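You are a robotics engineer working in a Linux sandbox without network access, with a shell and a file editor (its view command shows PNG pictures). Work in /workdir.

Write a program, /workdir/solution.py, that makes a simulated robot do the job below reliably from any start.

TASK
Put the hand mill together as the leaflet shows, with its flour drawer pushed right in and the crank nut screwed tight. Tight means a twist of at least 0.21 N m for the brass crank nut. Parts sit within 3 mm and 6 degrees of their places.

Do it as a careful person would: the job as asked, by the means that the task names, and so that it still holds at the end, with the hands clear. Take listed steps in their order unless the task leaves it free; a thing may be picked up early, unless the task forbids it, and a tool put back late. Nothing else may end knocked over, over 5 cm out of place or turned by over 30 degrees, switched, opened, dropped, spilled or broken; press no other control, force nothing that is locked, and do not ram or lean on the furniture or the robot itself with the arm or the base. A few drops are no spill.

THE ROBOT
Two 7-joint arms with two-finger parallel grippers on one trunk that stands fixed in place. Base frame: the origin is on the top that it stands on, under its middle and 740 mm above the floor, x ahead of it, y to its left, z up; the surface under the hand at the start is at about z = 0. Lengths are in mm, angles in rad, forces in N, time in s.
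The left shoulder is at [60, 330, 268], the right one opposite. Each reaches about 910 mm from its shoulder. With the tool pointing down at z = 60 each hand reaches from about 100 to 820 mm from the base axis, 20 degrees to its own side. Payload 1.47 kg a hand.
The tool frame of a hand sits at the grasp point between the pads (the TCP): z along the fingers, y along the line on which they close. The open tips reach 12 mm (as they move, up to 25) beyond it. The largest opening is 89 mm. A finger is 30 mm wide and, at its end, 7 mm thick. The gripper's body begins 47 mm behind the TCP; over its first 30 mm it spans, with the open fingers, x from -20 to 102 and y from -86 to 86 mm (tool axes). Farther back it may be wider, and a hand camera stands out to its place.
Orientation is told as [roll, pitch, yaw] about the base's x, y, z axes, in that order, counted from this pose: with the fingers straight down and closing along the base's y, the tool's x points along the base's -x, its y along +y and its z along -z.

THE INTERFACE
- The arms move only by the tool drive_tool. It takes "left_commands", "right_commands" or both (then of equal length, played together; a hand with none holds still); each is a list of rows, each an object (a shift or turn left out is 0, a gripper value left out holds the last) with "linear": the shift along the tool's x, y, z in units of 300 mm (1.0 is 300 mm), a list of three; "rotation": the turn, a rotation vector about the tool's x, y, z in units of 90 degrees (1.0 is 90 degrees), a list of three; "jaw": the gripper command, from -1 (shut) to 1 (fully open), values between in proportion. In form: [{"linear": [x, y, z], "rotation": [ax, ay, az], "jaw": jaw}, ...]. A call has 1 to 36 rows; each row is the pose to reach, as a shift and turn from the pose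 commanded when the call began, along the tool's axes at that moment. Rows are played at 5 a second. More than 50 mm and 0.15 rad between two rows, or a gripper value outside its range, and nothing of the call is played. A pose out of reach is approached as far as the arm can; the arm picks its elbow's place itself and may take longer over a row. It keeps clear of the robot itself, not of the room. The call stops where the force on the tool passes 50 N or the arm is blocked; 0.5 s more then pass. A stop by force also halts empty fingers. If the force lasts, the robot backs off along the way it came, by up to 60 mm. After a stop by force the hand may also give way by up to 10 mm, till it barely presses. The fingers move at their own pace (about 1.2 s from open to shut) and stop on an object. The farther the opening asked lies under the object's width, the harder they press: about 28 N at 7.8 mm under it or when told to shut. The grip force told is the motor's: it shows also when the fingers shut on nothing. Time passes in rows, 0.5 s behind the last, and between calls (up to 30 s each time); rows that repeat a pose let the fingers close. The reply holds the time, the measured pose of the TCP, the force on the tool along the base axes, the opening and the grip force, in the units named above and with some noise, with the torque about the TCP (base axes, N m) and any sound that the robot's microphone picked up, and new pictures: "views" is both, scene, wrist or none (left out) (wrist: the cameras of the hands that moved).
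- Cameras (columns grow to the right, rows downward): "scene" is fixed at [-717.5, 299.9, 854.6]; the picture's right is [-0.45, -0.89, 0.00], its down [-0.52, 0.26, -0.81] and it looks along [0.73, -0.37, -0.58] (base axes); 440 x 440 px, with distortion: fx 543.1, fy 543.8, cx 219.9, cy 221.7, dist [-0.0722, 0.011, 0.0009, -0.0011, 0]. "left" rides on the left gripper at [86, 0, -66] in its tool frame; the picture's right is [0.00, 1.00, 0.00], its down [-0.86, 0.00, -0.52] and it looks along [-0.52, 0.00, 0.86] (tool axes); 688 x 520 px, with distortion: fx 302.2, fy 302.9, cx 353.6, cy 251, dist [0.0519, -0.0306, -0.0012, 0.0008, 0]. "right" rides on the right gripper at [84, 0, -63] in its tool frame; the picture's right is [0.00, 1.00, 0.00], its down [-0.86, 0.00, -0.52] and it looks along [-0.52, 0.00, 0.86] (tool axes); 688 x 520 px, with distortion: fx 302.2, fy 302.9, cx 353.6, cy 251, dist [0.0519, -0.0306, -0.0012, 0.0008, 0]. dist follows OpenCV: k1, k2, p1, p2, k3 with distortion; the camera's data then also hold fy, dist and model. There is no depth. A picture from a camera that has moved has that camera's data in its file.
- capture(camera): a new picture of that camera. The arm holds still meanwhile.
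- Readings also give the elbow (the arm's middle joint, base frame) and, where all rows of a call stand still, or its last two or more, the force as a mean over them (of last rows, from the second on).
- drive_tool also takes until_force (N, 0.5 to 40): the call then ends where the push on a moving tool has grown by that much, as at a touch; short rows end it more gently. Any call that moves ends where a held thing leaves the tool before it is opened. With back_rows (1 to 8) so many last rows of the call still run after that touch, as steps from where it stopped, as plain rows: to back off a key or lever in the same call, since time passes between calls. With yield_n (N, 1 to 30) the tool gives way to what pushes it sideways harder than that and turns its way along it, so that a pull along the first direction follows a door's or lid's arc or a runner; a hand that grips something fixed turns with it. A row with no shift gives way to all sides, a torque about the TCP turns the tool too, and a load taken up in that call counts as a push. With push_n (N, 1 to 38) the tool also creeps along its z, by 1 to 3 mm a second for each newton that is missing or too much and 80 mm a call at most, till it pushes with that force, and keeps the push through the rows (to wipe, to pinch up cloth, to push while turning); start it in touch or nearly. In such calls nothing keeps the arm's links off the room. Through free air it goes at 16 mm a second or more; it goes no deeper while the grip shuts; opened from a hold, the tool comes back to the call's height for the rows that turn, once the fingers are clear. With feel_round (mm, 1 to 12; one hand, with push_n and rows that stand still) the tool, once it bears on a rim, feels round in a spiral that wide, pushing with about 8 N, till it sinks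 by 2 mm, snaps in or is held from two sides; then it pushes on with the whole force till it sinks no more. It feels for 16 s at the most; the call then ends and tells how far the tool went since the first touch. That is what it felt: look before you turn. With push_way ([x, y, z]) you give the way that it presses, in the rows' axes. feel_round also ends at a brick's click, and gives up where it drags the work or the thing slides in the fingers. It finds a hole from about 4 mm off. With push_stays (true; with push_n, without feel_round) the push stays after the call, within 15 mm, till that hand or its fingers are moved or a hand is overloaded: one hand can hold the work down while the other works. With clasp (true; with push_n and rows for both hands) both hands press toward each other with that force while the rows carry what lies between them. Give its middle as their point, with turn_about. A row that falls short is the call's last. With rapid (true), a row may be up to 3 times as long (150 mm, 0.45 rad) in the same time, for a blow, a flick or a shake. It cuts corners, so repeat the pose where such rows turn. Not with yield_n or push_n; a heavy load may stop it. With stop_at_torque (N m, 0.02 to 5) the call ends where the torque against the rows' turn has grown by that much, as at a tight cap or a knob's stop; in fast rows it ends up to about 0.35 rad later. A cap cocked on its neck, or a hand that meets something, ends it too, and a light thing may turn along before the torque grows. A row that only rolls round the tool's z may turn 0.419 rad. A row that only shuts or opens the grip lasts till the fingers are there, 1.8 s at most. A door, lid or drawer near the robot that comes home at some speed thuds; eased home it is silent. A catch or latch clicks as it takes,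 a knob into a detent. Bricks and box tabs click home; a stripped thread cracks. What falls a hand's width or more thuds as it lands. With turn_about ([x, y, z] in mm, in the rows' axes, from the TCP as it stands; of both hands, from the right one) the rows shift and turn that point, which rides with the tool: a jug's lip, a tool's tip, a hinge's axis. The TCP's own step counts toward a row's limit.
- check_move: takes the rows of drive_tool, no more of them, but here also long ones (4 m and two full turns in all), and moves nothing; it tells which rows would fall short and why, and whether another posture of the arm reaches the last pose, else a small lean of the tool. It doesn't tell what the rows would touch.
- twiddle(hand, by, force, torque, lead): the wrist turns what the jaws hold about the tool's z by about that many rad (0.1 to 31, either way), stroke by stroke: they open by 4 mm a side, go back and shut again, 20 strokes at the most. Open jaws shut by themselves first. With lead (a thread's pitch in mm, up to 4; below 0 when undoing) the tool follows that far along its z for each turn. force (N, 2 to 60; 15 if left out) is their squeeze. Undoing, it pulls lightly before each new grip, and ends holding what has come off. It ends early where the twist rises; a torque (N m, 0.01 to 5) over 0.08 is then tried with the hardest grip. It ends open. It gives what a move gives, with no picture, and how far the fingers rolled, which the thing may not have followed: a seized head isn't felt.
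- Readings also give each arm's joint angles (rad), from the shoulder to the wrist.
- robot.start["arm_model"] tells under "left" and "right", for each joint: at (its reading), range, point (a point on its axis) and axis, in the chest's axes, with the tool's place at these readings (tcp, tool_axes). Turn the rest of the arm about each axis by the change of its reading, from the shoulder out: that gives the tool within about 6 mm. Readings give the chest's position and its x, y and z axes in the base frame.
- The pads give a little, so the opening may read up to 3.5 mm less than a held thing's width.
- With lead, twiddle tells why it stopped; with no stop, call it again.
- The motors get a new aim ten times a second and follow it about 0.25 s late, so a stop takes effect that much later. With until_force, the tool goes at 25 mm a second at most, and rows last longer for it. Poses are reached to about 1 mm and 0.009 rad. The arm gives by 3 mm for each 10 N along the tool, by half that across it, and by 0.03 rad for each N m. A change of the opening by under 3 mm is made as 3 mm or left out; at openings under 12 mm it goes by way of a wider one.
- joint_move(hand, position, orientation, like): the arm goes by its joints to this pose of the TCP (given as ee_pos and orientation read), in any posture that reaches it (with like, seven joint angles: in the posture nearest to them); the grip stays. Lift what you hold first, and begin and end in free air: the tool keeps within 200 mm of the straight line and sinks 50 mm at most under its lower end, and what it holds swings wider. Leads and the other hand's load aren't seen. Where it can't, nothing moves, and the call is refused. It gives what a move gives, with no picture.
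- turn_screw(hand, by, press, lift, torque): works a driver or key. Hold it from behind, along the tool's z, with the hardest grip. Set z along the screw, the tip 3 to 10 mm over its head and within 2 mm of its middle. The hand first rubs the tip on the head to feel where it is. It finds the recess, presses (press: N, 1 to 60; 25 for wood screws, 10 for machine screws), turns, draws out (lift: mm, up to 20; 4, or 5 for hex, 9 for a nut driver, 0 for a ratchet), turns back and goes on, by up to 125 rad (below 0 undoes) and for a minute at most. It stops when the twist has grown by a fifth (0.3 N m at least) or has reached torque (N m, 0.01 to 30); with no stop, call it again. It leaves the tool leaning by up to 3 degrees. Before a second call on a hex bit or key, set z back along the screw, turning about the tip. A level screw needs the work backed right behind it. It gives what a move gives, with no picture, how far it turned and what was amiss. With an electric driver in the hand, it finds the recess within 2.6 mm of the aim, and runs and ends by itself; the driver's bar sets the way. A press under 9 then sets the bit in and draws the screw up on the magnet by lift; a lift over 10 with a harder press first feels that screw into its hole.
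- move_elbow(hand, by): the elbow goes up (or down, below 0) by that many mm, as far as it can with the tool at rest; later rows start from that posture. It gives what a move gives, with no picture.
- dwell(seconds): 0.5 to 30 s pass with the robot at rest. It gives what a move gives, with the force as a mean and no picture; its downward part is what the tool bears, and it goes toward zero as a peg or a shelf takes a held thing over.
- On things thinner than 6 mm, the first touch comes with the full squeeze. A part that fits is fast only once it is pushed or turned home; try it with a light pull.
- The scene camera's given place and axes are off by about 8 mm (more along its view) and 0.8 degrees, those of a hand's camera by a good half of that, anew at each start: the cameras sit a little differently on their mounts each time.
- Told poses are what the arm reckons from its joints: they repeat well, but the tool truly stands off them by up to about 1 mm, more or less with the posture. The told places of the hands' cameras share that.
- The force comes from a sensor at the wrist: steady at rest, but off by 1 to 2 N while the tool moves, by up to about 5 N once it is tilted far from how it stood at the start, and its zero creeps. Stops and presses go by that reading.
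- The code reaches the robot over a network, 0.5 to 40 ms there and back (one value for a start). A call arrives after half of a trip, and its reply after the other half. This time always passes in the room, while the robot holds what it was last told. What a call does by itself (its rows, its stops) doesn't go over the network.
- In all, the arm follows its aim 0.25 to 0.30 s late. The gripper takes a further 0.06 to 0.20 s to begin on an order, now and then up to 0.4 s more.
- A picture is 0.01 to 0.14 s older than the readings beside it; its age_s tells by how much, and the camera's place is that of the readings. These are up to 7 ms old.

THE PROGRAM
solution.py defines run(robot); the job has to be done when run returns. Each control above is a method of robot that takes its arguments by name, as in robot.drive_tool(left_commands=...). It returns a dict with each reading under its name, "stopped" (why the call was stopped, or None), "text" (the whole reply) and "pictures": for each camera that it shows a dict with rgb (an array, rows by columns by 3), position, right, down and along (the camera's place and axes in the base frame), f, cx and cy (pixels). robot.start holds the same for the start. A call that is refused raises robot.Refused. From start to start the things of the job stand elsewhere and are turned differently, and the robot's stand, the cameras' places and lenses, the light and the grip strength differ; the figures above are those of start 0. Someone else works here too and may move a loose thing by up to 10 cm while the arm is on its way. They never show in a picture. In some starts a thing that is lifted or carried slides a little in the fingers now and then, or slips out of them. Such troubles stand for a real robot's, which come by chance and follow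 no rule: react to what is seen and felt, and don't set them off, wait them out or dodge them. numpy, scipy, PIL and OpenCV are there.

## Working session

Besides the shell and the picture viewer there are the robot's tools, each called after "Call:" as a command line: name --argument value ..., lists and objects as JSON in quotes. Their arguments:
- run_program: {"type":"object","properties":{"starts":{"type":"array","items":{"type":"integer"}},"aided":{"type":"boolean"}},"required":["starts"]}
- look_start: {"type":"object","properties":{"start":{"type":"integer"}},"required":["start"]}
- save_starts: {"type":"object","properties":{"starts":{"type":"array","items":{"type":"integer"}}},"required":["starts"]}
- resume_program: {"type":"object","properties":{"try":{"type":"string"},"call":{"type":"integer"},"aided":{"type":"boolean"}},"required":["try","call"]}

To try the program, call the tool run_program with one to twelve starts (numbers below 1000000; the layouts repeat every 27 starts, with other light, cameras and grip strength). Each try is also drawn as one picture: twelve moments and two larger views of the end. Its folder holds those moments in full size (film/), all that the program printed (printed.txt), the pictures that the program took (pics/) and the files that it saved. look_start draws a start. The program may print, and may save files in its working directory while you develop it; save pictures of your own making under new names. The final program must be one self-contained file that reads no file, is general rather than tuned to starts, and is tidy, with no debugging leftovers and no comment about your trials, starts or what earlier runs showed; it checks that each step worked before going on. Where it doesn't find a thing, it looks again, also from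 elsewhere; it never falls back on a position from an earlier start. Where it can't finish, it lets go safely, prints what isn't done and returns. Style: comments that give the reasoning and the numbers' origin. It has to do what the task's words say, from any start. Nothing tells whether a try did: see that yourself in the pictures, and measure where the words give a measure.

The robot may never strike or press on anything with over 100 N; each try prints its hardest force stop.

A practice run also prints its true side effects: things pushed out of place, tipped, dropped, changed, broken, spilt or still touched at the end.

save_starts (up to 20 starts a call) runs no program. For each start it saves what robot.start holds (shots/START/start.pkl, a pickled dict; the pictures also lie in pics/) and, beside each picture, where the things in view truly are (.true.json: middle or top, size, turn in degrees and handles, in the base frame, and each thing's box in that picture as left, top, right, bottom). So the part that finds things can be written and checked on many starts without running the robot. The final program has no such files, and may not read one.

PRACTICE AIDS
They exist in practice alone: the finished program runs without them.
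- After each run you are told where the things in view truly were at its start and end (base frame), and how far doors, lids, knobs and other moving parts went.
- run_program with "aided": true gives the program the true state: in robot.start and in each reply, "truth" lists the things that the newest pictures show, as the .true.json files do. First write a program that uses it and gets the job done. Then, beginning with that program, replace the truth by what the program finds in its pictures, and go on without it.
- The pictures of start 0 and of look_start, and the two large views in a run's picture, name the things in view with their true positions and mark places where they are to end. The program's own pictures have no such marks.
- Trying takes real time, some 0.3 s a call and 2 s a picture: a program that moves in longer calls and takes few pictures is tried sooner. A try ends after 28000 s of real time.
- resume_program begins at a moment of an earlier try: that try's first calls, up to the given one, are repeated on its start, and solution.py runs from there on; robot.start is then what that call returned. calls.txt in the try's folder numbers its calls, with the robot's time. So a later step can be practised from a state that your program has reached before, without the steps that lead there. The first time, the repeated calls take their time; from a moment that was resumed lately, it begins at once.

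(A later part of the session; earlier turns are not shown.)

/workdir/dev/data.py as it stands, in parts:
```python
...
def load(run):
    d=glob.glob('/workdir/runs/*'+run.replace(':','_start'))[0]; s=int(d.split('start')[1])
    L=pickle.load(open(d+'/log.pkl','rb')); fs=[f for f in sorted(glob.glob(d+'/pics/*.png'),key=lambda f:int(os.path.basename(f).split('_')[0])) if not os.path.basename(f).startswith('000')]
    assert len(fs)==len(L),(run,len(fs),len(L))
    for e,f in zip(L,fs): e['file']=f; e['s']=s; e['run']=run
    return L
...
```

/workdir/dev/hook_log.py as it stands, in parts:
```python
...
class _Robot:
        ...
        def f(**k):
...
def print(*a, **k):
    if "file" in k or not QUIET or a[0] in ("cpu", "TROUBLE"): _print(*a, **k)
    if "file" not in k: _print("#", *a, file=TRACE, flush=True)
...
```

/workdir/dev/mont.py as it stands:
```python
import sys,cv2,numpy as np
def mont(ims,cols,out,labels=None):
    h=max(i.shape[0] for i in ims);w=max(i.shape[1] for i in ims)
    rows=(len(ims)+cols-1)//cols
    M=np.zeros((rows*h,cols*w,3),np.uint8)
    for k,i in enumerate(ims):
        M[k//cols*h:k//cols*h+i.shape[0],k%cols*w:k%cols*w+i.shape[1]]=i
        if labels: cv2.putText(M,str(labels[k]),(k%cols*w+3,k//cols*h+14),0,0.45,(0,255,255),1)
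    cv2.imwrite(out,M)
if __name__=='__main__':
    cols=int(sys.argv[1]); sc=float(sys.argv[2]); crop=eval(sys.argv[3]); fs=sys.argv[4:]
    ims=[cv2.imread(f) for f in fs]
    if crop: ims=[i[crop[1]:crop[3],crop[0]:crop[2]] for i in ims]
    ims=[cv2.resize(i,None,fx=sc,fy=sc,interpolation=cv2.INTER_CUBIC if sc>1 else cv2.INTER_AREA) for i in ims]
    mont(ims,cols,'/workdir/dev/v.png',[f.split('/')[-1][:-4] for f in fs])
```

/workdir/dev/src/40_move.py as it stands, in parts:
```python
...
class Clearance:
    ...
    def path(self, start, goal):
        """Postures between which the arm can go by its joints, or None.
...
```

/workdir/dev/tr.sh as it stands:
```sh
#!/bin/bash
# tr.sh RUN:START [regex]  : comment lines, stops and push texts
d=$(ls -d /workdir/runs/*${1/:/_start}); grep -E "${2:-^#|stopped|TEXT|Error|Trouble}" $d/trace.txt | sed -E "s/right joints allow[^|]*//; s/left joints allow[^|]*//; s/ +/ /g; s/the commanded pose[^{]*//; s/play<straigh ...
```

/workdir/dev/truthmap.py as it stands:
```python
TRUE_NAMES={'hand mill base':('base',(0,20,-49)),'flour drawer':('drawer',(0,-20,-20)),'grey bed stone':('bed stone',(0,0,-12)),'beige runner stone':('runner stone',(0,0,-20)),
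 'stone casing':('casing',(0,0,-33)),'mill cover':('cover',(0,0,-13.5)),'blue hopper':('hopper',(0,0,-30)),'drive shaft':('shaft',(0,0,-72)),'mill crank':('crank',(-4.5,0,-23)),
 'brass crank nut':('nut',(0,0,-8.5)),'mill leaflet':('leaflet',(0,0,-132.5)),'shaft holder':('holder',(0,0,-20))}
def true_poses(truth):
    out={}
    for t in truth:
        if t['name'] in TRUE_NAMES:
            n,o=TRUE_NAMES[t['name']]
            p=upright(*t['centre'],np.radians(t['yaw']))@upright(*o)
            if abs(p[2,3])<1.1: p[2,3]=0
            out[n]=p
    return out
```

```bash
cd /workdir; cat dev/common.py; cat dev/t_h.py; cat dev/lg.py
```

```text
import sys,glob,pickle,json,time,os; sys.path.insert(0,'/workdir/dev')
exec(''.join(open(f).read() for f in sorted(glob.glob('/workdir/dev/src/*.py'))))
from mont import mont
np.set_printoptions(suppress=True,linewidth=200,precision=2)
class FakeRobot:
    def __init__(s,start): s.start=start
def truth_of(s):
    T={}
    for c in ('scene','left','right'):
        for t in json.load(open(f'/workdir/shots/{s%27}/pics/000_{c}.true.json'))['things']: T[t['name']]=t
    return T
def tool_of(d,n): return pose_of(d[n+'_ee_pos'],Rotation.from_euler('xyz',d[n+'_orientation']).as_matrix())@DOWN
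def view_of(d,mounts,n=None,bare=False):
    n=n or list(d['pictures'])[0]
    tool=tool_of(d,n); h=hand_spheres(d[n+'_grip_width'])
    if bare: h=h[:0]
    return View(d['pictures'][n],tool,mounts[n],(carried(tool,h[:,:3]),h[:,3]))
def draw(sightings,scale=3,pad=25,gain=1.0):
    v=sightings[0].view
    px=np.concatenate([s.expected(s.pose)[0] for s in sightings if len(s.edges)] or [np.array([[344,260.]])])
    x0,y0=np.maximum(px.min(0)-pad,0).astype(int); x1,y1=(px.max(0)+pad).astype(int)
    im=np.clip(v.rgb[y0:y1,x0:x1,::-1]*gain,0,255).astype(np.uint8)
    if scale>20: scale=scale/max(im.shape[:2])
    im=cv2.resize(im,None,fx=scale,fy=scale,interpolation=cv2.INTER_CUBIC)
    for s in sightings:
        if not len(s.edges): continue
        p,_=s.expected(s.pose)
        ok=(np.abs(s.misses()[0])<1)&(s.weight>0.1) if hasattr(s,'found') else np.zeros(len(p),bool)
        for q,o in zip(p,ok):
            cv2.circle(im,tuple((((q-[x0,y0]+0.5)*scale-0.5)*16).round().astype(int)),20,(0,255,0) if o else (255,0,255),-1,cv2.LINE_AA,4)
    return im
def finger_fit(views):
    import copy
    v=copy.copy(views[0]); v.smooth=np.max([w.smooth for w in views],0); v.rgb=v.smooth; v.sight=np.full_like(v.sight,1e4)
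    f=open_fingers(); s=Sighting(v,f)
    q=fit([s],{f:RIGID},reaches=(40,25,12,6,3),calibrate=True)
    return s,q
def rectify(v,pose,z,half,res=0.2,cx=0,cy=0,grid=10,gain=1):
    xs=np.arange(-half,half,res)
    P=grid_points(xs+cx,xs+cy,z).transpose(1,0,2)[::-1]
    im=np.clip(v.sample(v.rgb,v.project(carried(pose,P)))[...,::-1]*gain,0,255).astype(np.uint8).copy()
    for g in np.arange(-200,201,grid):
        i=int(round((g-cx+half)/res)); j=len(xs)-1-int(round((g-cy+half)/res))
        for gy in np.arange(-200,201,grid):
            jj=len(xs)-1-int(round((gy-cy+half)/res))
            cv2.circle(im,(i,jj),1,(0,0,255) if g and gy else (255,255,0),-1)
    return im
_init=Thing.__init__
def _init2(self,name,solids,edges,*a,**k):
    _init(self,name,solids,edges,*a,**k); self.groups=[len(e) for e in edges]
    self.edges=np.c_[self.edges,np.repeat(np.arange(len(edges)),self.groups)]
Thing.__init__=_init2
exec(open('/workdir/dev/truthmap.py').read())
def dims(sightings,quiet=False):
    """per edge group: shift along out and along z that best explains the misses; applied"""
    th=sightings[0].thing; rows=[]
    for s in sightings:
        if not len(s.edges): continue
        m,J,_=s.misses(); rows.append(np.c_[s.edges[:,11],m,(J[:,:3]*s.edges[:,3:6]).sum(1),J[:,2],s.weight])
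    rows=np.concatenate(rows); out=[]
    for g in range(len(th.groups)):
        r=rows[rows[:,0]==g]
        if len(r)<4: out.append((g,0,0,0,0,0,0)); continue
        x=np.zeros(2)
        for sc in (2,1,.7,.5):
            w=r[:,4]/(1+((r[:,1]+r[:,2:4]@x)/sc)**2)**2
            H=r[:,2:4].T*w@r[:,2:4]+np.eye(2)*0.3
            x=-np.linalg.solve(H,r[:,2:4].T*w@r[:,1])
        res=r[:,1]+r[:,2:4]@x
        k=th.edges[:,11]==g; th.edges[k,:3]+=th.edges[k,3:6]*x[0]+[0,0,x[1]]
        out.append((g,len(r),np.mean((np.abs(res)<1)&(r[:,4]>.1)),np.median(np.abs(res)),*np.sqrt(np.diag(np.linalg.inv(H)))*.5,0))
    return out
def report(th,orig,out):
    for g,n,ok,med,s1,s2,_ in out:
        k=np.flatnonzero(th.edges[:,11]==g)[0]; e=th.edges[k]; d=e[:3]-orig[k,:3]
        print(f'   {th.name} g{g} at {e[:3].round(2)} out {e[3:6].round(0)} d_out {d[:2]@e[3:5]:+.2f}±{s1:.2f} dz {d[2]:+.2f}±{s2:.2f} n={n} ok={ok:.2f} med={med:.2f}')
from data import *
ims=[]
for e in load(sys.argv[1]):
    if e['where']==sys.argv[2]:
        v=view(e,e['mount'].copy()); T=scene_of(e); S=[]
        for th in T.values():
            if th.held or (th.pose is not None and np.hypot(*(th.pose-T['base'].pose)[:2,3])<150 and th.name!='leaflet'):
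                s=sight(v,T,th)
                if len(s.edges): fit([s],{th:play_of([1,1,1,.01,.01,.01])},(4,2)); S.append(s)
        v.rgb=255*(v.rgb/255)**0.7; ims.append(draw(S,440,12))
mont(ims,3,'v.png')
import pickle,sys,glob
run=glob.glob("/workdir/runs/*"+sys.argv[1].replace(":","_start"))[0]
L=pickle.load(open(run+'/log.pkl','rb')); last={}
for e in L:
    ch=[]
    for t in e['truth'] or []:
        v=(t['centre'],t['yaw'],t['tilt'])
        if last.get(t['name'],v)!=v: ch.append(f"{t['name']} {v}")
        last[t['name']]=v
    if ch or len(sys.argv)>2: print(e['call'],e['arm'],e['where'],e['tool'][:3,3].round(),*ch)
```

```bash
cd /workdir; ls runs/006_start4 runs/006_start4/pics runs/014_start16 runs/014_start16/pics; dev/tr.sh 014:16 '^#|TEXT|Error|Trouble' 220
```

```text
runs/006_start4:
calls.txt
cap_001_flourdrawer.pkl
cap_001_flourdrawer.png
cap_002_flourdrawer.pkl
cap_002_flourdrawer.png
cap_003_flourdrawer.pkl
cap_003_flourdrawer.png
cap_004_flourdrawer.pkl
cap_004_flourdrawer.png
cap_005_millbase.pkl
cap_005_millbase.png
cap_006_millbase.pkl
cap_006_millbase.png
cap_007_millbase.pkl
cap_007_millbase.png
cap_008_millbase.pkl
cap_008_millbase.png
cap_009_millbase.pkl
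cap_009_millbase.png
cap_010_cranknut.pkl
cap_010_cranknut.png
cap_011_cranknut.pkl
cap_011_cranknut.png
cap_012_cranknut.pkl
cap_012_cranknut.png
cap_013_cranknut.pkl
cap_013_cranknut.png
cap_014_runnerstone.pkl
cap_014_runnerstone.png
cap_015_runnerstone.pkl
cap_015_runnerstone.png
cap_016_runnerstone.pkl
cap_016_runnerstone.png
cap_017_runnerstone.pkl
cap_017_runnerstone.png
cap_018_bedstone.pkl
cap_018_bedstone.png
cap_019_bedstone.pkl
cap_019_bedstone.png
cap_020_bedstone.pkl
cap_020_bedstone.png
cap_021_bedstone.pkl
cap_021_bedstone.png
cap_022_bluehopper.pkl
cap_022_bluehopper.png
cap_023_bluehopper.pkl
cap_023_bluehopper.png
cap_024_bluehopper.pkl
cap_024_bluehopper.png
cap_025_bluehopper.pkl
cap_025_bluehopper.png
cap_026_driveshaft.pkl
cap_026_driveshaft.png
cap_027_driveshaft.pkl
cap_027_driveshaft.png
cap_028_driveshaft.pkl
cap_028_driveshaft.png
cap_029_driveshaft.pkl
cap_029_driveshaft.png
cap_030_stonecasing.pkl
cap_030_stonecasing.png
cap_031_stonecasing.pkl
cap_031_stonecasing.png
cap_032_stonecasing.pkl
cap_032_stonecasing.png
cap_033_stonecasing.pkl
cap_033_stonecasing.png
cap_034_millcover.pkl
cap_034_millcover.png
cap_035_millcover.pkl
cap_035_millcover.png
cap_036_millcover.pkl
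cap_036_millcover.png
cap_037_millcover.pkl
cap_037_millcover.png
cap_038_millcrank.pkl
cap_038_millcrank.png
cap_039_millcrank.pkl
cap_039_millcrank.png
cap_040_millcrank.pkl
cap_040_millcrank.png
cap_041_millcrank.pkl
cap_041_millcrank.png
film
film.png
pics
printed.txt
solution.py

runs/006_start4/pics:
000_left.json
000_left.png
000_right.json
000_right.png
000_scene.json
000_scene.png
004_right.json
004_right.png
007_right.json
007_right.png
009_right.json
009_right.png
011_right.json
011_right.png
016_right.json
016_right.png
018_right.json
018_right.png
020_right.json
020_right.png
023_right.json
023_right.png
025_right.json
025_right.png
030_right.json
030_right.png
032_right.json
032_right.png
034_right.json
034_right.png
037_right.json
037_right.png
041_right.json
041_right.png
044_right.json
044_right.png
046_right.json
046_right.png
049_right.json
049_right.png
054_right.json
054_right.png
056_right.json
056_right.png
058_right.json
058_right.png
061_right.json
061_right.png
066_right.json
066_right.png
068_right.json
068_right.png
070_right.json
070_right.png
073_right.json
073_right.png
077_right.json
077_right.png
079_right.json
079_right.png
082_right.json
082_right.png
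084_right.json
084_right.png
091_left.json
091_left.png
093_left.json
093_left.png
096_left.json
096_left.png
098_left.json
098_left.png
103_left.json
103_left.png
105_left.json
105_left.png
108_left.json
108_left.png
110_left.json
110_left.png
115_left.json
115_left.png
117_left.json
117_left.png
120_left.json
120_left.png
122_left.json
122_left.png

runs/014_start16:
calls.txt
film
film.png
log.pkl
pics
printed.txt
solution.py
trace.txt

runs/014_start16/pics:
000_left.json
000_left.png
000_right.json
000_right.png
000_scene.json
000_scene.png
003_right.json
003_right.png
006_right.json
006_right.png
008_right.json
008_right.png
011_right.json
011_right.png
012_left.json
012_left.png
014_left.json
014_left.png
017_left.json
017_left.png
019_left.json
019_left.png
027_right.json
027_right.png
032_right.json
032_right.png
034_right.json
034_right.png
037_right.json
037_right.png
050_right.json
050_right.png
060_right.json
060_right.png
072_left.json
072_left.png
078_left.json
078_left.png
080_left.json
080_left.png
083_left.json
083_left.png
090_left.json
090_left.png
095_left.json
095_left.png
100_left.json
100_left.png
102_left.json
102_left.png
105_left.json
105_left.png
111_left.json
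111_left.png
116_left.json
116_left.png
121_left.json
121_left.png
123_left.json
123_left.png
127_left.json
127_left.png
134_left.json
134_left.png
139_left.json
139_left.png
144_left.json
144_left.png
146_left.json
146_left.png
149_left.json
149_left.png
155_left.json
155_left.png
158_left.json
158_left.png
163_left.json
163_left.png
165_left.json
165_left.png
168_left.json
168_left.png
174_left.json
174_left.png
183_right.json
183_right.png
187_right.json
187_right.png
189_right.json
189_right.png
193_right.json
193_right.png
201_right.json
201_right.png
208_left.json
208_left.png
212_left.json
212_left.png
214_left.json
214_left.png
219_left.json
219_left.png
# missing: []
# plan drawer (np.float64(1.4), 'right', np.float64(0.0), array([ 1.28, 0.41, -0.06, 1.85, 0.03, 0.88, 2.6 ])) False
# measure drawer 0.75 [ 0.25 0.01 -0.1 0. -0. -0. ]
# held drawer 0.85 [-0.37 0.34 0.53 0. -0.02 0. ] [-1.04 0.34 0.94]
# held drawer 0.7 [-0.16 0.05 0.1 0. 0. -0. ] [-0.11 0.02 0.07]
# measure base 0.97 [ 0.32 2.08 -1.31 0. 0. 0. ]
# apron 2.068988160750898
# measure base 0.87 [-0.58 0.28 -0.18 0. -0. 0. ]
# pushed 2.7885662018793425
# measure base 0.9 [ 0.41 -0.12 0.07 0. 0. -0. ]
# measure drawer 0.67 [ 0. 1.05 -0.02 0. -0. -0. ]
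# drawer sits [ -0.35 -69.03 14.94 -0. -0. 0. ]
# plan bed stone (np.float64(1.5), 'left', np.float64(0.0), array([-1.04, 0.58, 0.04, 1.59, -0.02, 0.98, 0.31])) False
# measure bed stone 1.0 [-1.25 0.07 -1.01 0. 0. -0.02]
# held bed stone 0.85 [-1.05 0.03 1.58 -0. 0. 0. ] [-1.03 0.04 1.58]
# held bed stone 0.9 [-0.06 0.04 0.12 0. -0. 0. ] [-0.16 0.03 0.12]
# measure base 0.88 [ 0.21 -0.58 0.09 -0. 0. -0. ]
# bed stone short -0.3 [-0.18 0.39] [0.2 0.4 0.3]
# measure base 0.91 [-0.25 0.25 -0.12 -0. 0. -0. ]
# measure bed stone 0.99 [-1.07 0.36 0.51 -0. -0. -0.01]
# bed stone sits [ 0.54 0.43 62.37 -0. -0. -1.57]
# plan runner stone (np.float64(2.6), 'left', np.float64(0.0), array([-1.13, 1.13, 0.03, 0.64, -0.03, 1.38, 0.5 ])) False
# measure runner stone 0.94 [ 2.11 -1.75 -0.6 -0. 0. 0.39]
# held runner stone 0.67 [-0.42 -0.01 0.91 0. 0. 0. ] [-0.4 -0.03 0.91]
# held runner stone 0.6 [ 0.14 0.06 -0.09 0. 0. 0. ] [ 0.15 0.04 -0.09]
# measure base 0.93 [ 0.34 -0.24 -0.08 -0. -0. -0. ]
# runner stone short 1.1 [0.13 0.36] [ 0. 0.2 -1.2]
# measure base 0.8 [-0. -0.38 -0.09 0. -0. 0. ]
# measure runner stone 0.78 [ 0.03 -0.49 -0.23 -0. -0. -0.04]
# runner stone sits [ 0.01 0.57 86.98 -0. -0. 2.71]
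# plan casing (np.float64(0.8), 'left', np.float64(0.0), array([-0.81, 0.03, 0.46, 2.38, -0.02, 0.73, 0.5 ])) False
# measure casing 0.98 [ 0.02 0.6 -0.13 -0. 0. -0.02]
# held casing 0.87 [-1.02 0.09 1.05 0. -0. -0. ] [-1.14 0.07 1.05]
# held casing 0.75 [ 0.11 0.01 -0.04 -0. 0. -0. ] [ 0.15 0.03 -0.04]
# measure base 0.87 [ 0.13 0.17 0.37 0. -0. 0. ]
# casing short 0.2 [-0.07 -0.28] [ 0.5 -0.3 0.5]
# measure base 0.88 [-0.22 0.01 0.08 0. 0. 0. ]
# measure casing 0.79 [ 0.26 0.32 -0.19 -0. 0. 0. ]
# casing sits [ 0.22 0.65 61.98 -0. 0. 0.78]
# plan cover (np.float64(1.0), 'left', np.float64(0.0), array([-0.32, -0.06, 0.52, 2.47, 0.05, 0.72, -0.84])) False
# measure cover 0.63 [ 0.99 0.42 -0. -0. -0. -0.21]
# held cover 0.82 [-0.94 -0.01 1.58 -0. -0.01 -0. ] [-1.29 0.06 1.57]
# held cover 0.77 [-0.15 0.07 -0.09 -0. 0.01 -0. ] [ 0.06 0.12 -0.09]
# measure base 0.79 [ 0.29 0.02 -0.01 0. -0. 0. ]
# cover short -0.6 [0.02 0.14] [0.2 0.5 0.6]
# measure base 0.74 [-0.24 -0.39 -0.14 -0. -0. -0. ]
# measure cover 0.83 [ 0.19 -0.16 -0.13 0. -0. -0. ]
# cover sits [ 0.47 1.37 120.41 -0. 0. 1.57]
# plan hopper (np.float64(0.7), 'left', np.float64(0.0), array([-0.83, 0.3 , 0.05, 1.97, -0.02, 0.87, -0.08])) False
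# measure hopper 0.9 [ 1.91 1.37 -0. -0. 0. 0.01]
# held hopper 0.71 [-1.23 0.05 1.48 -0. 0.02 0. ] [-0.16 0.06 1.46]
# held hopper 0.69 [-0.06 -0.03 0.19 0. 0. -0. ] [ 0.16 -0.06 0.19]
# measure base 0.77 [-0.17 1.12 0.43 0. 0. 0. ]
# hopper short -0.3 [ 0.14 -0.29] [-0.3 0.3 0.2]
# measure base 0.76 [-0.05 0.12 0.1 -0. 0. 0. ]
# measure hopper 0.96 [-0.57 -0.54 -0.18 -0. 0. 0. ]
# hopper sits [ 1.16 1.32 133.37 -0. 0. 1.96]
# plan shaft (np.float64(0.9), 'right', np.float64(0.0), array([-0.03, -0.11, -0.02, 2.27, -0. , 0.98, -0.69])) False
# measure holder 1.0 [ 0.15 2.22 -0. 0. 0. 0. ]
# held shaft 0.5 [ 0.19 -0.01 1.32 -0. -0.01 -0. ] [-0.45 -0. 1.32]
# held shaft 0.67 [ 0.38 -0.02 1.78 -0. -0.01 -0. ] [-0.47 -0.01 1.78]
# measure base 0.83 [-0.12 -1.09 -0.2 -0. -0. 0.01]
# shaft short 2.1 [0.5 0.02] [0.1 0. 0. ]
# measure base 0.77 [-0.04 -0.19 -0.02 0. -0. -0.01]
# shaft sits [ -0.43 1.33 112.11 -0. 0. 1.14]
# plan crank (np.float64(2.1), 'left', np.float64(0.0), array([ 0.01, 0.36, 0.04, 1.93, -0.02, 0.85, -0.04])) False
# measure crank 0.65 [ 0.16 0.56 -0.41 0. -0. -0. ]
# held crank 0.53 [-2.16 -0.01 0.76 0. -0.01 -0. ] [-2.32 -0.01 0.76]
# held crank 0.47 [-0.73 0. 0.69 -0. -0. -0. ] [-0.75 0.01 0.69]
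# measure base 0.78 [-2.03 0.87 -0.21 -0. -0. -0. ]
# crank short 25.2 [ 0.24 -0.58] [-0.1 0.5 0.4]
 TEXT t: 321.8 | | the left tool went since the first touch: [-0.1, -2.1, -0.5]
# crank short 19.9 [-0.96 -2.08] [-0.2 0.2 -0.8]
 TEXT t: 329.4 | 
# crank short 19.7 [-1.06 -3.58] [0. 0.1 0.2]
 TEXT t: 348.2 | | the left tool went since the first touch: [-4.5, 2.2, -0.2]
# crank short 20.0 [-5.86 -1.08] [-0.1 0.4 -1. ]
 TEXT t: 355.0 | 
# crank short 13.8 [-5.26 -0.08] [ 0.5 -0.3 0.9]
 TEXT t: 373.8 | | the left tool went since the first touch: [-3.3, 5.2, -4.1]
 raise Trouble(f"the {step.name} does not go in")
<run_path>.Trouble: the crank does not go in
# cpu 8 calls 194 pics 48
```

```bash
cd /workdir; cat dev/mont.py; python3 - <<'E'
import cv2,numpy as np
d='runs/014_start16/pics/'
ims=[cv2.imread(d+f) for f in ('208_left.png','219_left.png','201_right.png','193_right.png')]
ims=[(255*(i/255.)**0.75).astype(np.uint8) for i in ims]
cv2.imwrite('dev/v.png',np.vstack([np.hstack(ims[:2]),np.hstack(ims[2:])]))
E
```

```text
import sys,cv2,numpy as np
def mont(ims,cols,out,labels=None):
    h=max(i.shape[0] for i in ims);w=max(i.shape[1] for i in ims)
    rows=(len(ims)+cols-1)//cols
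    M=np.zeros((rows*h,cols*w,3),np.uint8)
    for k,i in enumerate(ims):
        M[k//cols*h:k//cols*h+i.shape[0],k%cols*w:k%cols*w+i.shape[1]]=i
        if labels: cv2.putText(M,str(labels[k]),(k%cols*w+3,k//cols*h+14),0,0.45,(0,255,255),1)
    cv2.imwrite(out,M)
if __name__=='__main__':
    cols=int(sys.argv[1]); sc=float(sys.argv[2]); crop=eval(sys.argv[3]); fs=sys.argv[4:]
    ims=[cv2.imread(f) for f in fs]
    if crop: ims=[i[crop[1]:crop[3],crop[0]:crop[2]] for i in ims]
    ims=[cv2.resize(i,None,fx=sc,fy=sc,interpolation=cv2.INTER_CUBIC if sc>1 else cv2.INTER_AREA) for i in ims]
    mont(ims,cols,'/workdir/dev/v.png',[f.split('/')[-1][:-4] for f in fs])
```

View /workdir/dev/v.png

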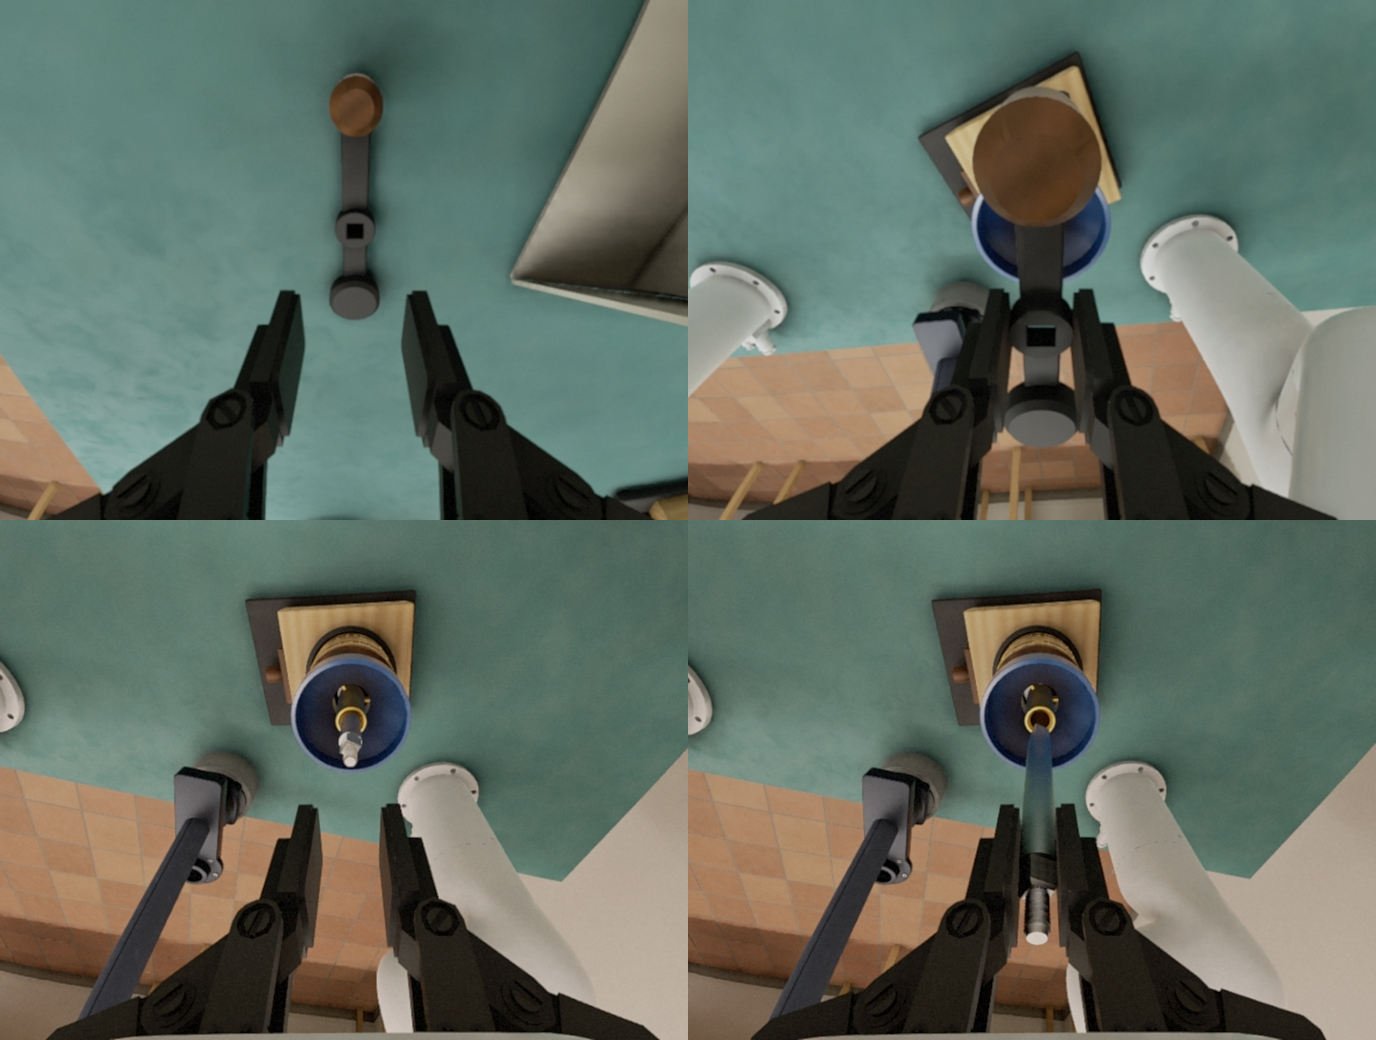

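```bash
cd /workdir; python3 - <<'E'
import cv2,numpy as np,sys
sys.path.insert(0,'dev'); from mont import mont
d='runs/006_start4/'
import glob
fs=sorted(glob.glob(d+'cap_0*cover.png')+glob.glob(d+'cap_0*crank.png'))
ims=[cv2.resize((255*(cv2.imread(f)[90:400,190:520]/255.)**0.6).astype(np.uint8),None,fx=1.35,fy=1.35,interpolation=cv2.INTER_CUBIC) for f in fs]
mont(ims,4,'dev/v.png',[f[-22:] for f in fs])
fs=sorted(glob.glob(d+'cap_0*shaft.png')+glob.glob(d+'cap_0*drawer.png'))
ims=[cv2.resize((255*(cv2.imread(f)[90:400,190:520]/255.)**0.6).astype(np.uint8),None,fx=1.35,fy=1.35,interpolation=cv2.INTER_CUBIC) for f in fs]
mont(ims,4,'dev/v2.png',[f[-22:] for f in fs])
E
```

```text
(no output)
```

View /workdir/dev/v.png

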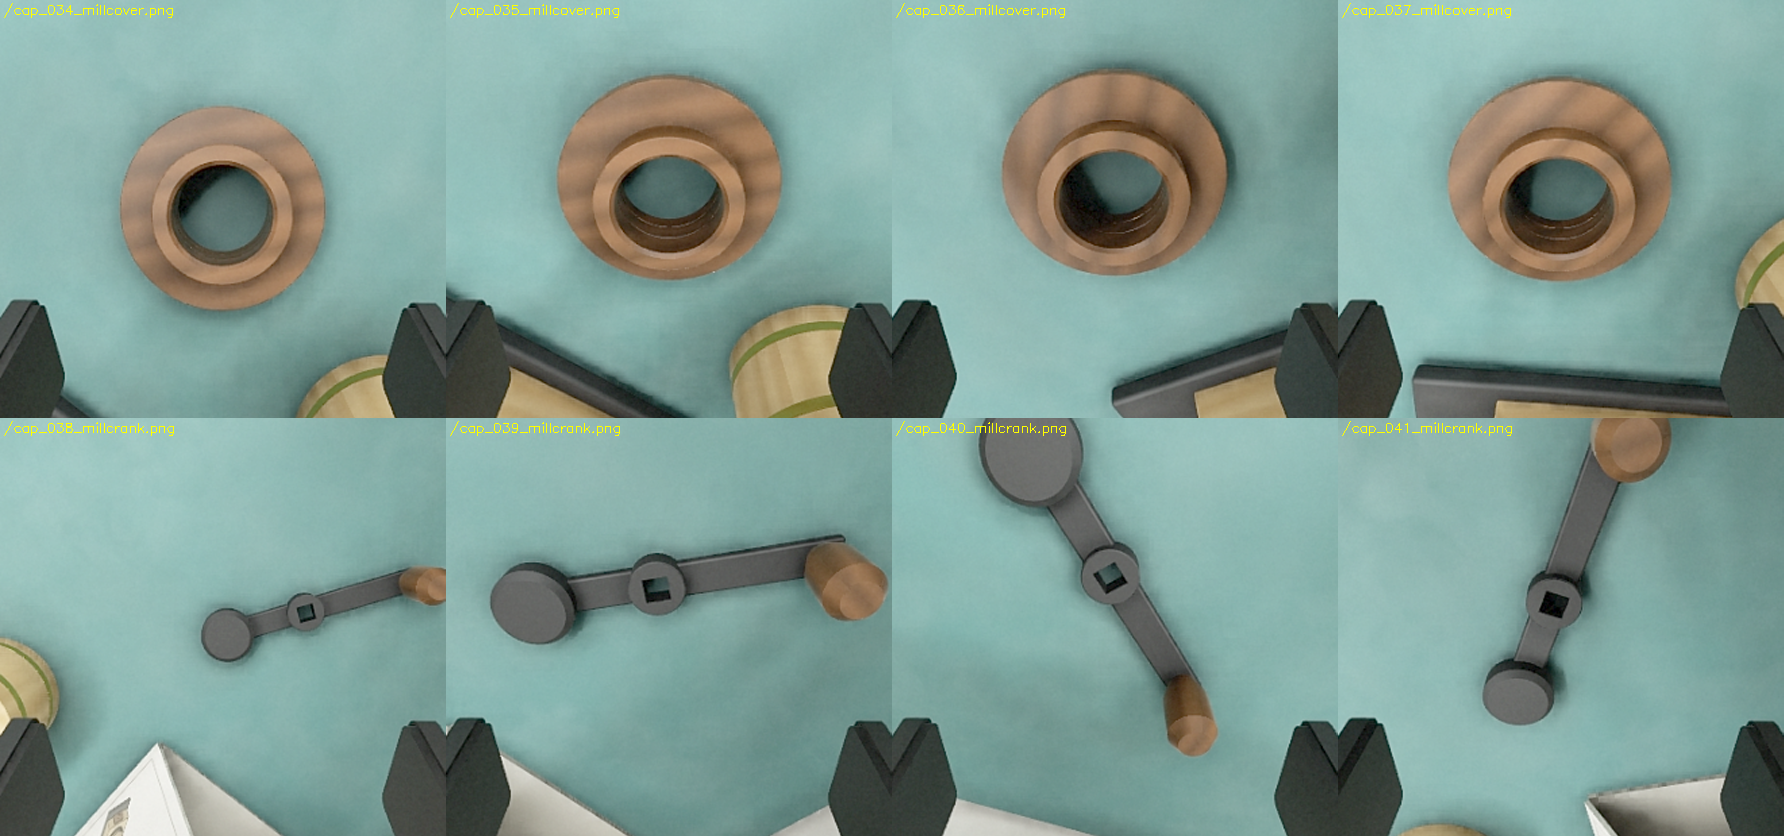

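View /workdir/dev/v2.png

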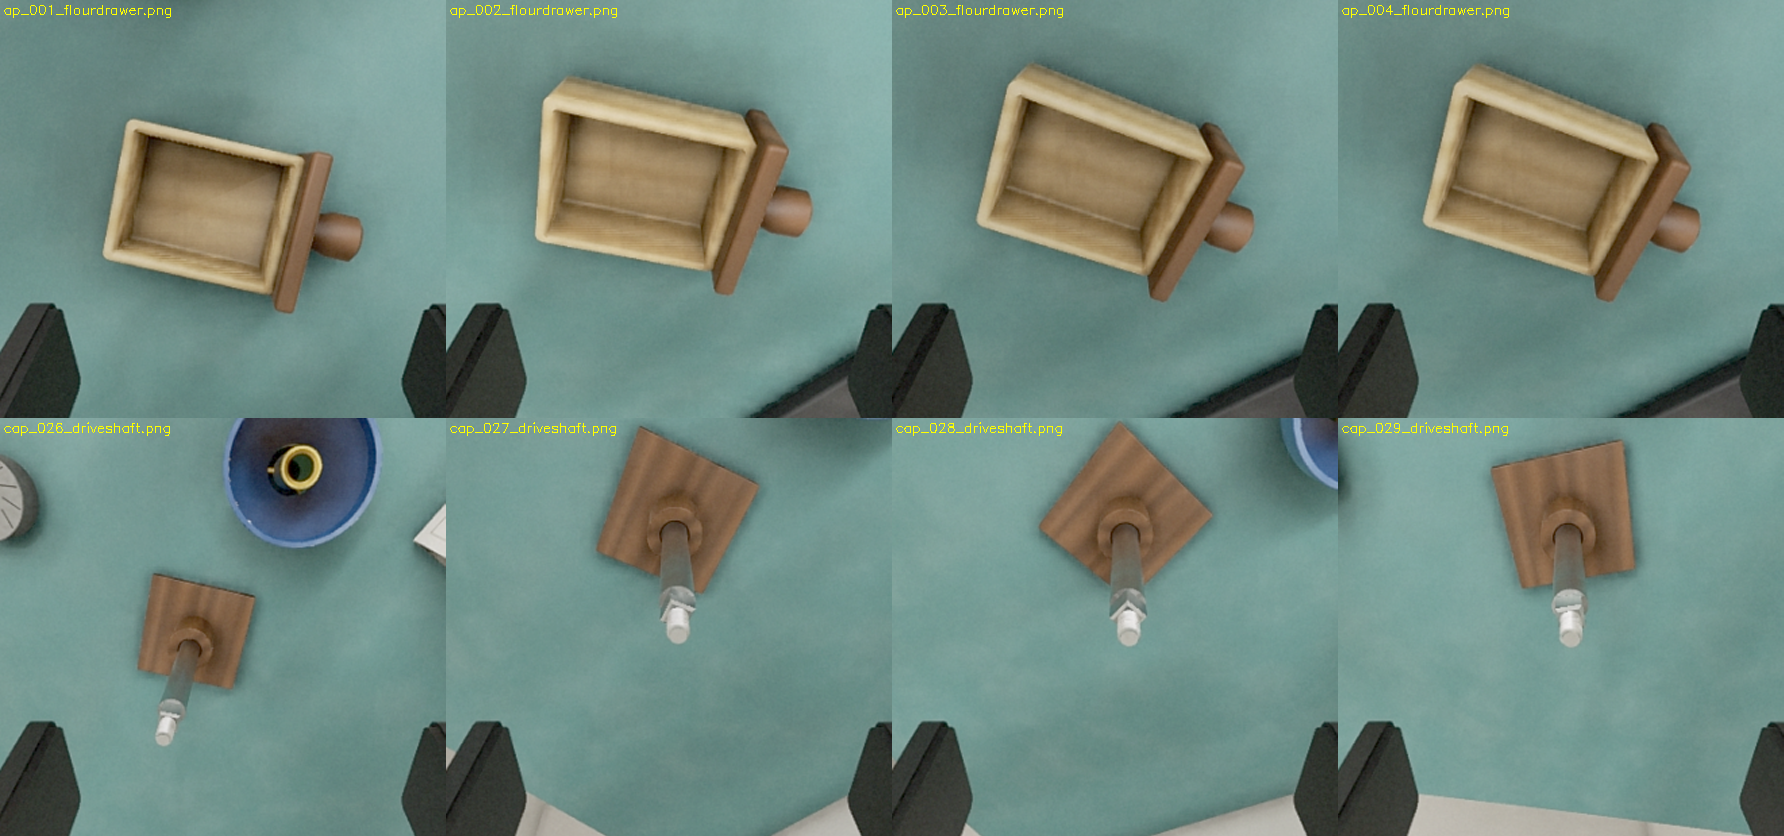

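```bash
cd /workdir/dev; python3 - <<'E'
from data import *
for r in ['009:9','010:9','011:16','012:2','012:3','012:5','012:9','014:10','014:16']:
    try:
        L=load(r); print(r,len(L),[ (e['where'][:5]+('*' if e['load'] else '')) for e in L][8:], L[-1]['mount'])
    except Exception as x: print(r,'ERR',x)
for t in L[-1]['all_truth'].values(): print({k:v for k,v in t.items() if k not in('box',)})
E
```

```text
009:9 18 ['pick', 'pick*', 'place*', 'place*', 'place', 'push_', 'pick', 'pick*', 'place*', 'place*'] [-0.45  0.49 -7.77  0.    0.01  0.01]
010:9 15 ['pick', 'pick*', 'place*', 'place*', 'place', 'push_', 'pick'] [-0.45  0.45 -7.76  0.    0.01  0.01]
011:16 39 ['pick', 'pick*', 'place*', 'place*', 'place', 'push_', 'pick', 'pick*', 'place*', 'place*', 'place', 'pick', 'pick*', 'place*', 'place*', 'place', 'pick', 'pick*', 'place*', 'place*', 'place', 'pick', 'pick*', 'place*', 'place*', 'place', 'pick', 'pick*', 'run*', 'pick*', 'pick*'] [ 1.49  2.32  0.78 -0.01  0.    0.01]
012:2 57 ['pick', 'pick*', 'place*', 'place*', 'place', 'push_', 'pick', 'pick*', 'place*', 'place*', 'place', 'pick', 'pick*', 'place*', 'place*', 'place', 'pick', 'pick*', 'place*', 'place*', 'place', 'pick', 'pick*', 'place*', 'place*', 'place', 'pick', 'pick*', 'place*', 'place*', 'place', 'pick', 'pick*', 'place*', 'place*', 'place', 'pick', 'pick*', 'place*', 'place*', 'place', 'pick', 'pick*', 'place*', 'place*', 'place*', 'place*', 'place*', 'place'] [-0.55  3.91 -4.5  -0.   -0.01 -0.01]
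012:3 8 [] [0. 0. 0. 0. 0. 0.]
012:5 28 ['pick', 'pick*', 'place*', 'place*', 'place', 'push_', 'pick', 'pick*', 'place*', 'place*', 'place', 'pick', 'pick*', 'run', 'pick', 'pick*', 'run', 'pick', 'pick*', 'run'] [-3.52 -0.89  0.53  0.   -0.   -0.01]
012:9 57 ['pick', 'pick*', 'place*', 'place*', 'place', 'push_', 'pick', 'pick*', 'place*', 'place*', 'place', 'pick', 'pick*', 'place*', 'place*', 'place', 'pick', 'pick*', 'place*', 'place*', 'place', 'pick', 'pick*', 'place*', 'place*', 'place', 'pick', 'pick*', 'place*', 'place*', 'place', 'pick', 'pick*', 'place*', 'place*', 'place', 'pick', 'pick*', 'place*', 'place*', 'place', 'pick', 'pick*', 'place*', 'place*', 'place*', 'place*', 'place*', 'place'] [-0.44  0.42 -7.74  0.    0.01  0.01]
014:10 30 ['pick', 'pick*', 'pick*', 'hover*', 'push_', 'push_', 'pick', 'pick*', 'pick*', 'hover*', 'fit_p', 'pick', 'pick*', 'run', 'run', 'pick', 'run', 'run', 'pick', 'pick*', 'pick*', 'hover*'] [-0.68  3.78  0.28  0.    0.01 -0.  ]
014:16 48 ['pick', 'pick*', 'pick*', 'hover*', 'push_', 'push_', 'pick', 'pick*', 'pick*', 'hover*', 'fit_p', 'pick', 'pick*', 'pick*', 'hover*', 'fit_p', 'pick', 'pick*', 'pick*', 'hover*', 'fit_p', 'pick', 'pick*', 'pick*', 'hover*', 'fit_p', 'pick', 'pick*', 'pick*', 'hover*', 'fit_p', 'pick', 'pick*', 'pick*', 'hover*', 'fit_p', 'pick', 'pick*', 'pick*', 'hover*'] [ 0.49 -0.43  2.32 -0.01 -0.   -0.  ]
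{'name': 'hand mill base', 'centre': [216.0, -122.0, 49.0], 'size': [150.0, 190.0, 98.0], 'yaw': -162.0, 'tilt': 0, 'foot_top_z': [0.0, 98.0]}
{'name': 'flour drawer', 'centre': [205.0, -94.0, 35.0], 'size': [62.0, 100.0, 40.0], 'yaw': -162.0, 'tilt': 0, 'foot_top_z': [15.0, 55.0]}
{'name': 'grey bed stone', 'centre': [222.0, -142.0, 74.0], 'size': [57.0, 57.0, 24.0], 'yaw': 108.0, 'tilt': 0, 'foot_top_z': [62.0, 86.0]}
{'name': 'beige runner stone', 'centre': [222.0, -142.0, 106.0], 'size': [58.0, 58.0, 40.0], 'yaw': -8.0, 'tilt': 0, 'foot_top_z': [86.0, 126.0]}
{'name': 'stone casing', 'centre': [222.0, -142.0, 95.0], 'size': [83.0, 83.0, 66.0], 'yaw': -111.0, 'tilt': 0, 'foot_top_z': [62.0, 128.0]}
{'name': 'mill cover', 'centre': [222.0, -142.0, 135.0], 'size': [82.0, 82.0, 27.0], 'yaw': -112.0, 'tilt': 0, 'foot_top_z': [121.0, 148.0]}
{'name': 'blue hopper', 'centre': [222.0, -142.0, 164.0], 'size': [86.0, 86.0, 60.0], 'yaw': -44.0, 'tilt': 0, 'foot_top_z': [134.0, 194.0]}
{'name': 'drive shaft', 'centre': [222.0, -142.0, 182.0], 'size': [14.0, 14.0, 144.0], 'yaw': -101.0, 'tilt': 0, 'foot_top_z': [110.0, 254.0]}
{'name': 'mill crank', 'centre': [229.0, -142.0, 296.0], 'size': [155.0, 36.0, 46.0], 'yaw': -6.0, 'tilt': 1, 'foot_top_z': [272.0, 319.0]}
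{'name': 'brass crank nut', 'centre': [508.0, -244.0, 9.0], 'size': [29.0, 29.0, 17.0], 'yaw': 22.0, 'tilt': 0, 'foot_top_z': [0.0, 17.0]}
{'name': 'mill leaflet', 'centre': [652.0, 30.0, 133.0], 'size': [420.0, 193.0, 265.0], 'yaw': -92.0, 'tilt': 0, 'foot_top_z': [0.0, 265.0]}
{'name': 'shaft holder', 'centre': [482.0, -352.0, 20.0], 'size': [80.0, 80.0, 40.0], 'yaw': -76.0, 'tilt': 0, 'foot_top_z': [0.0, 40.0]}
```

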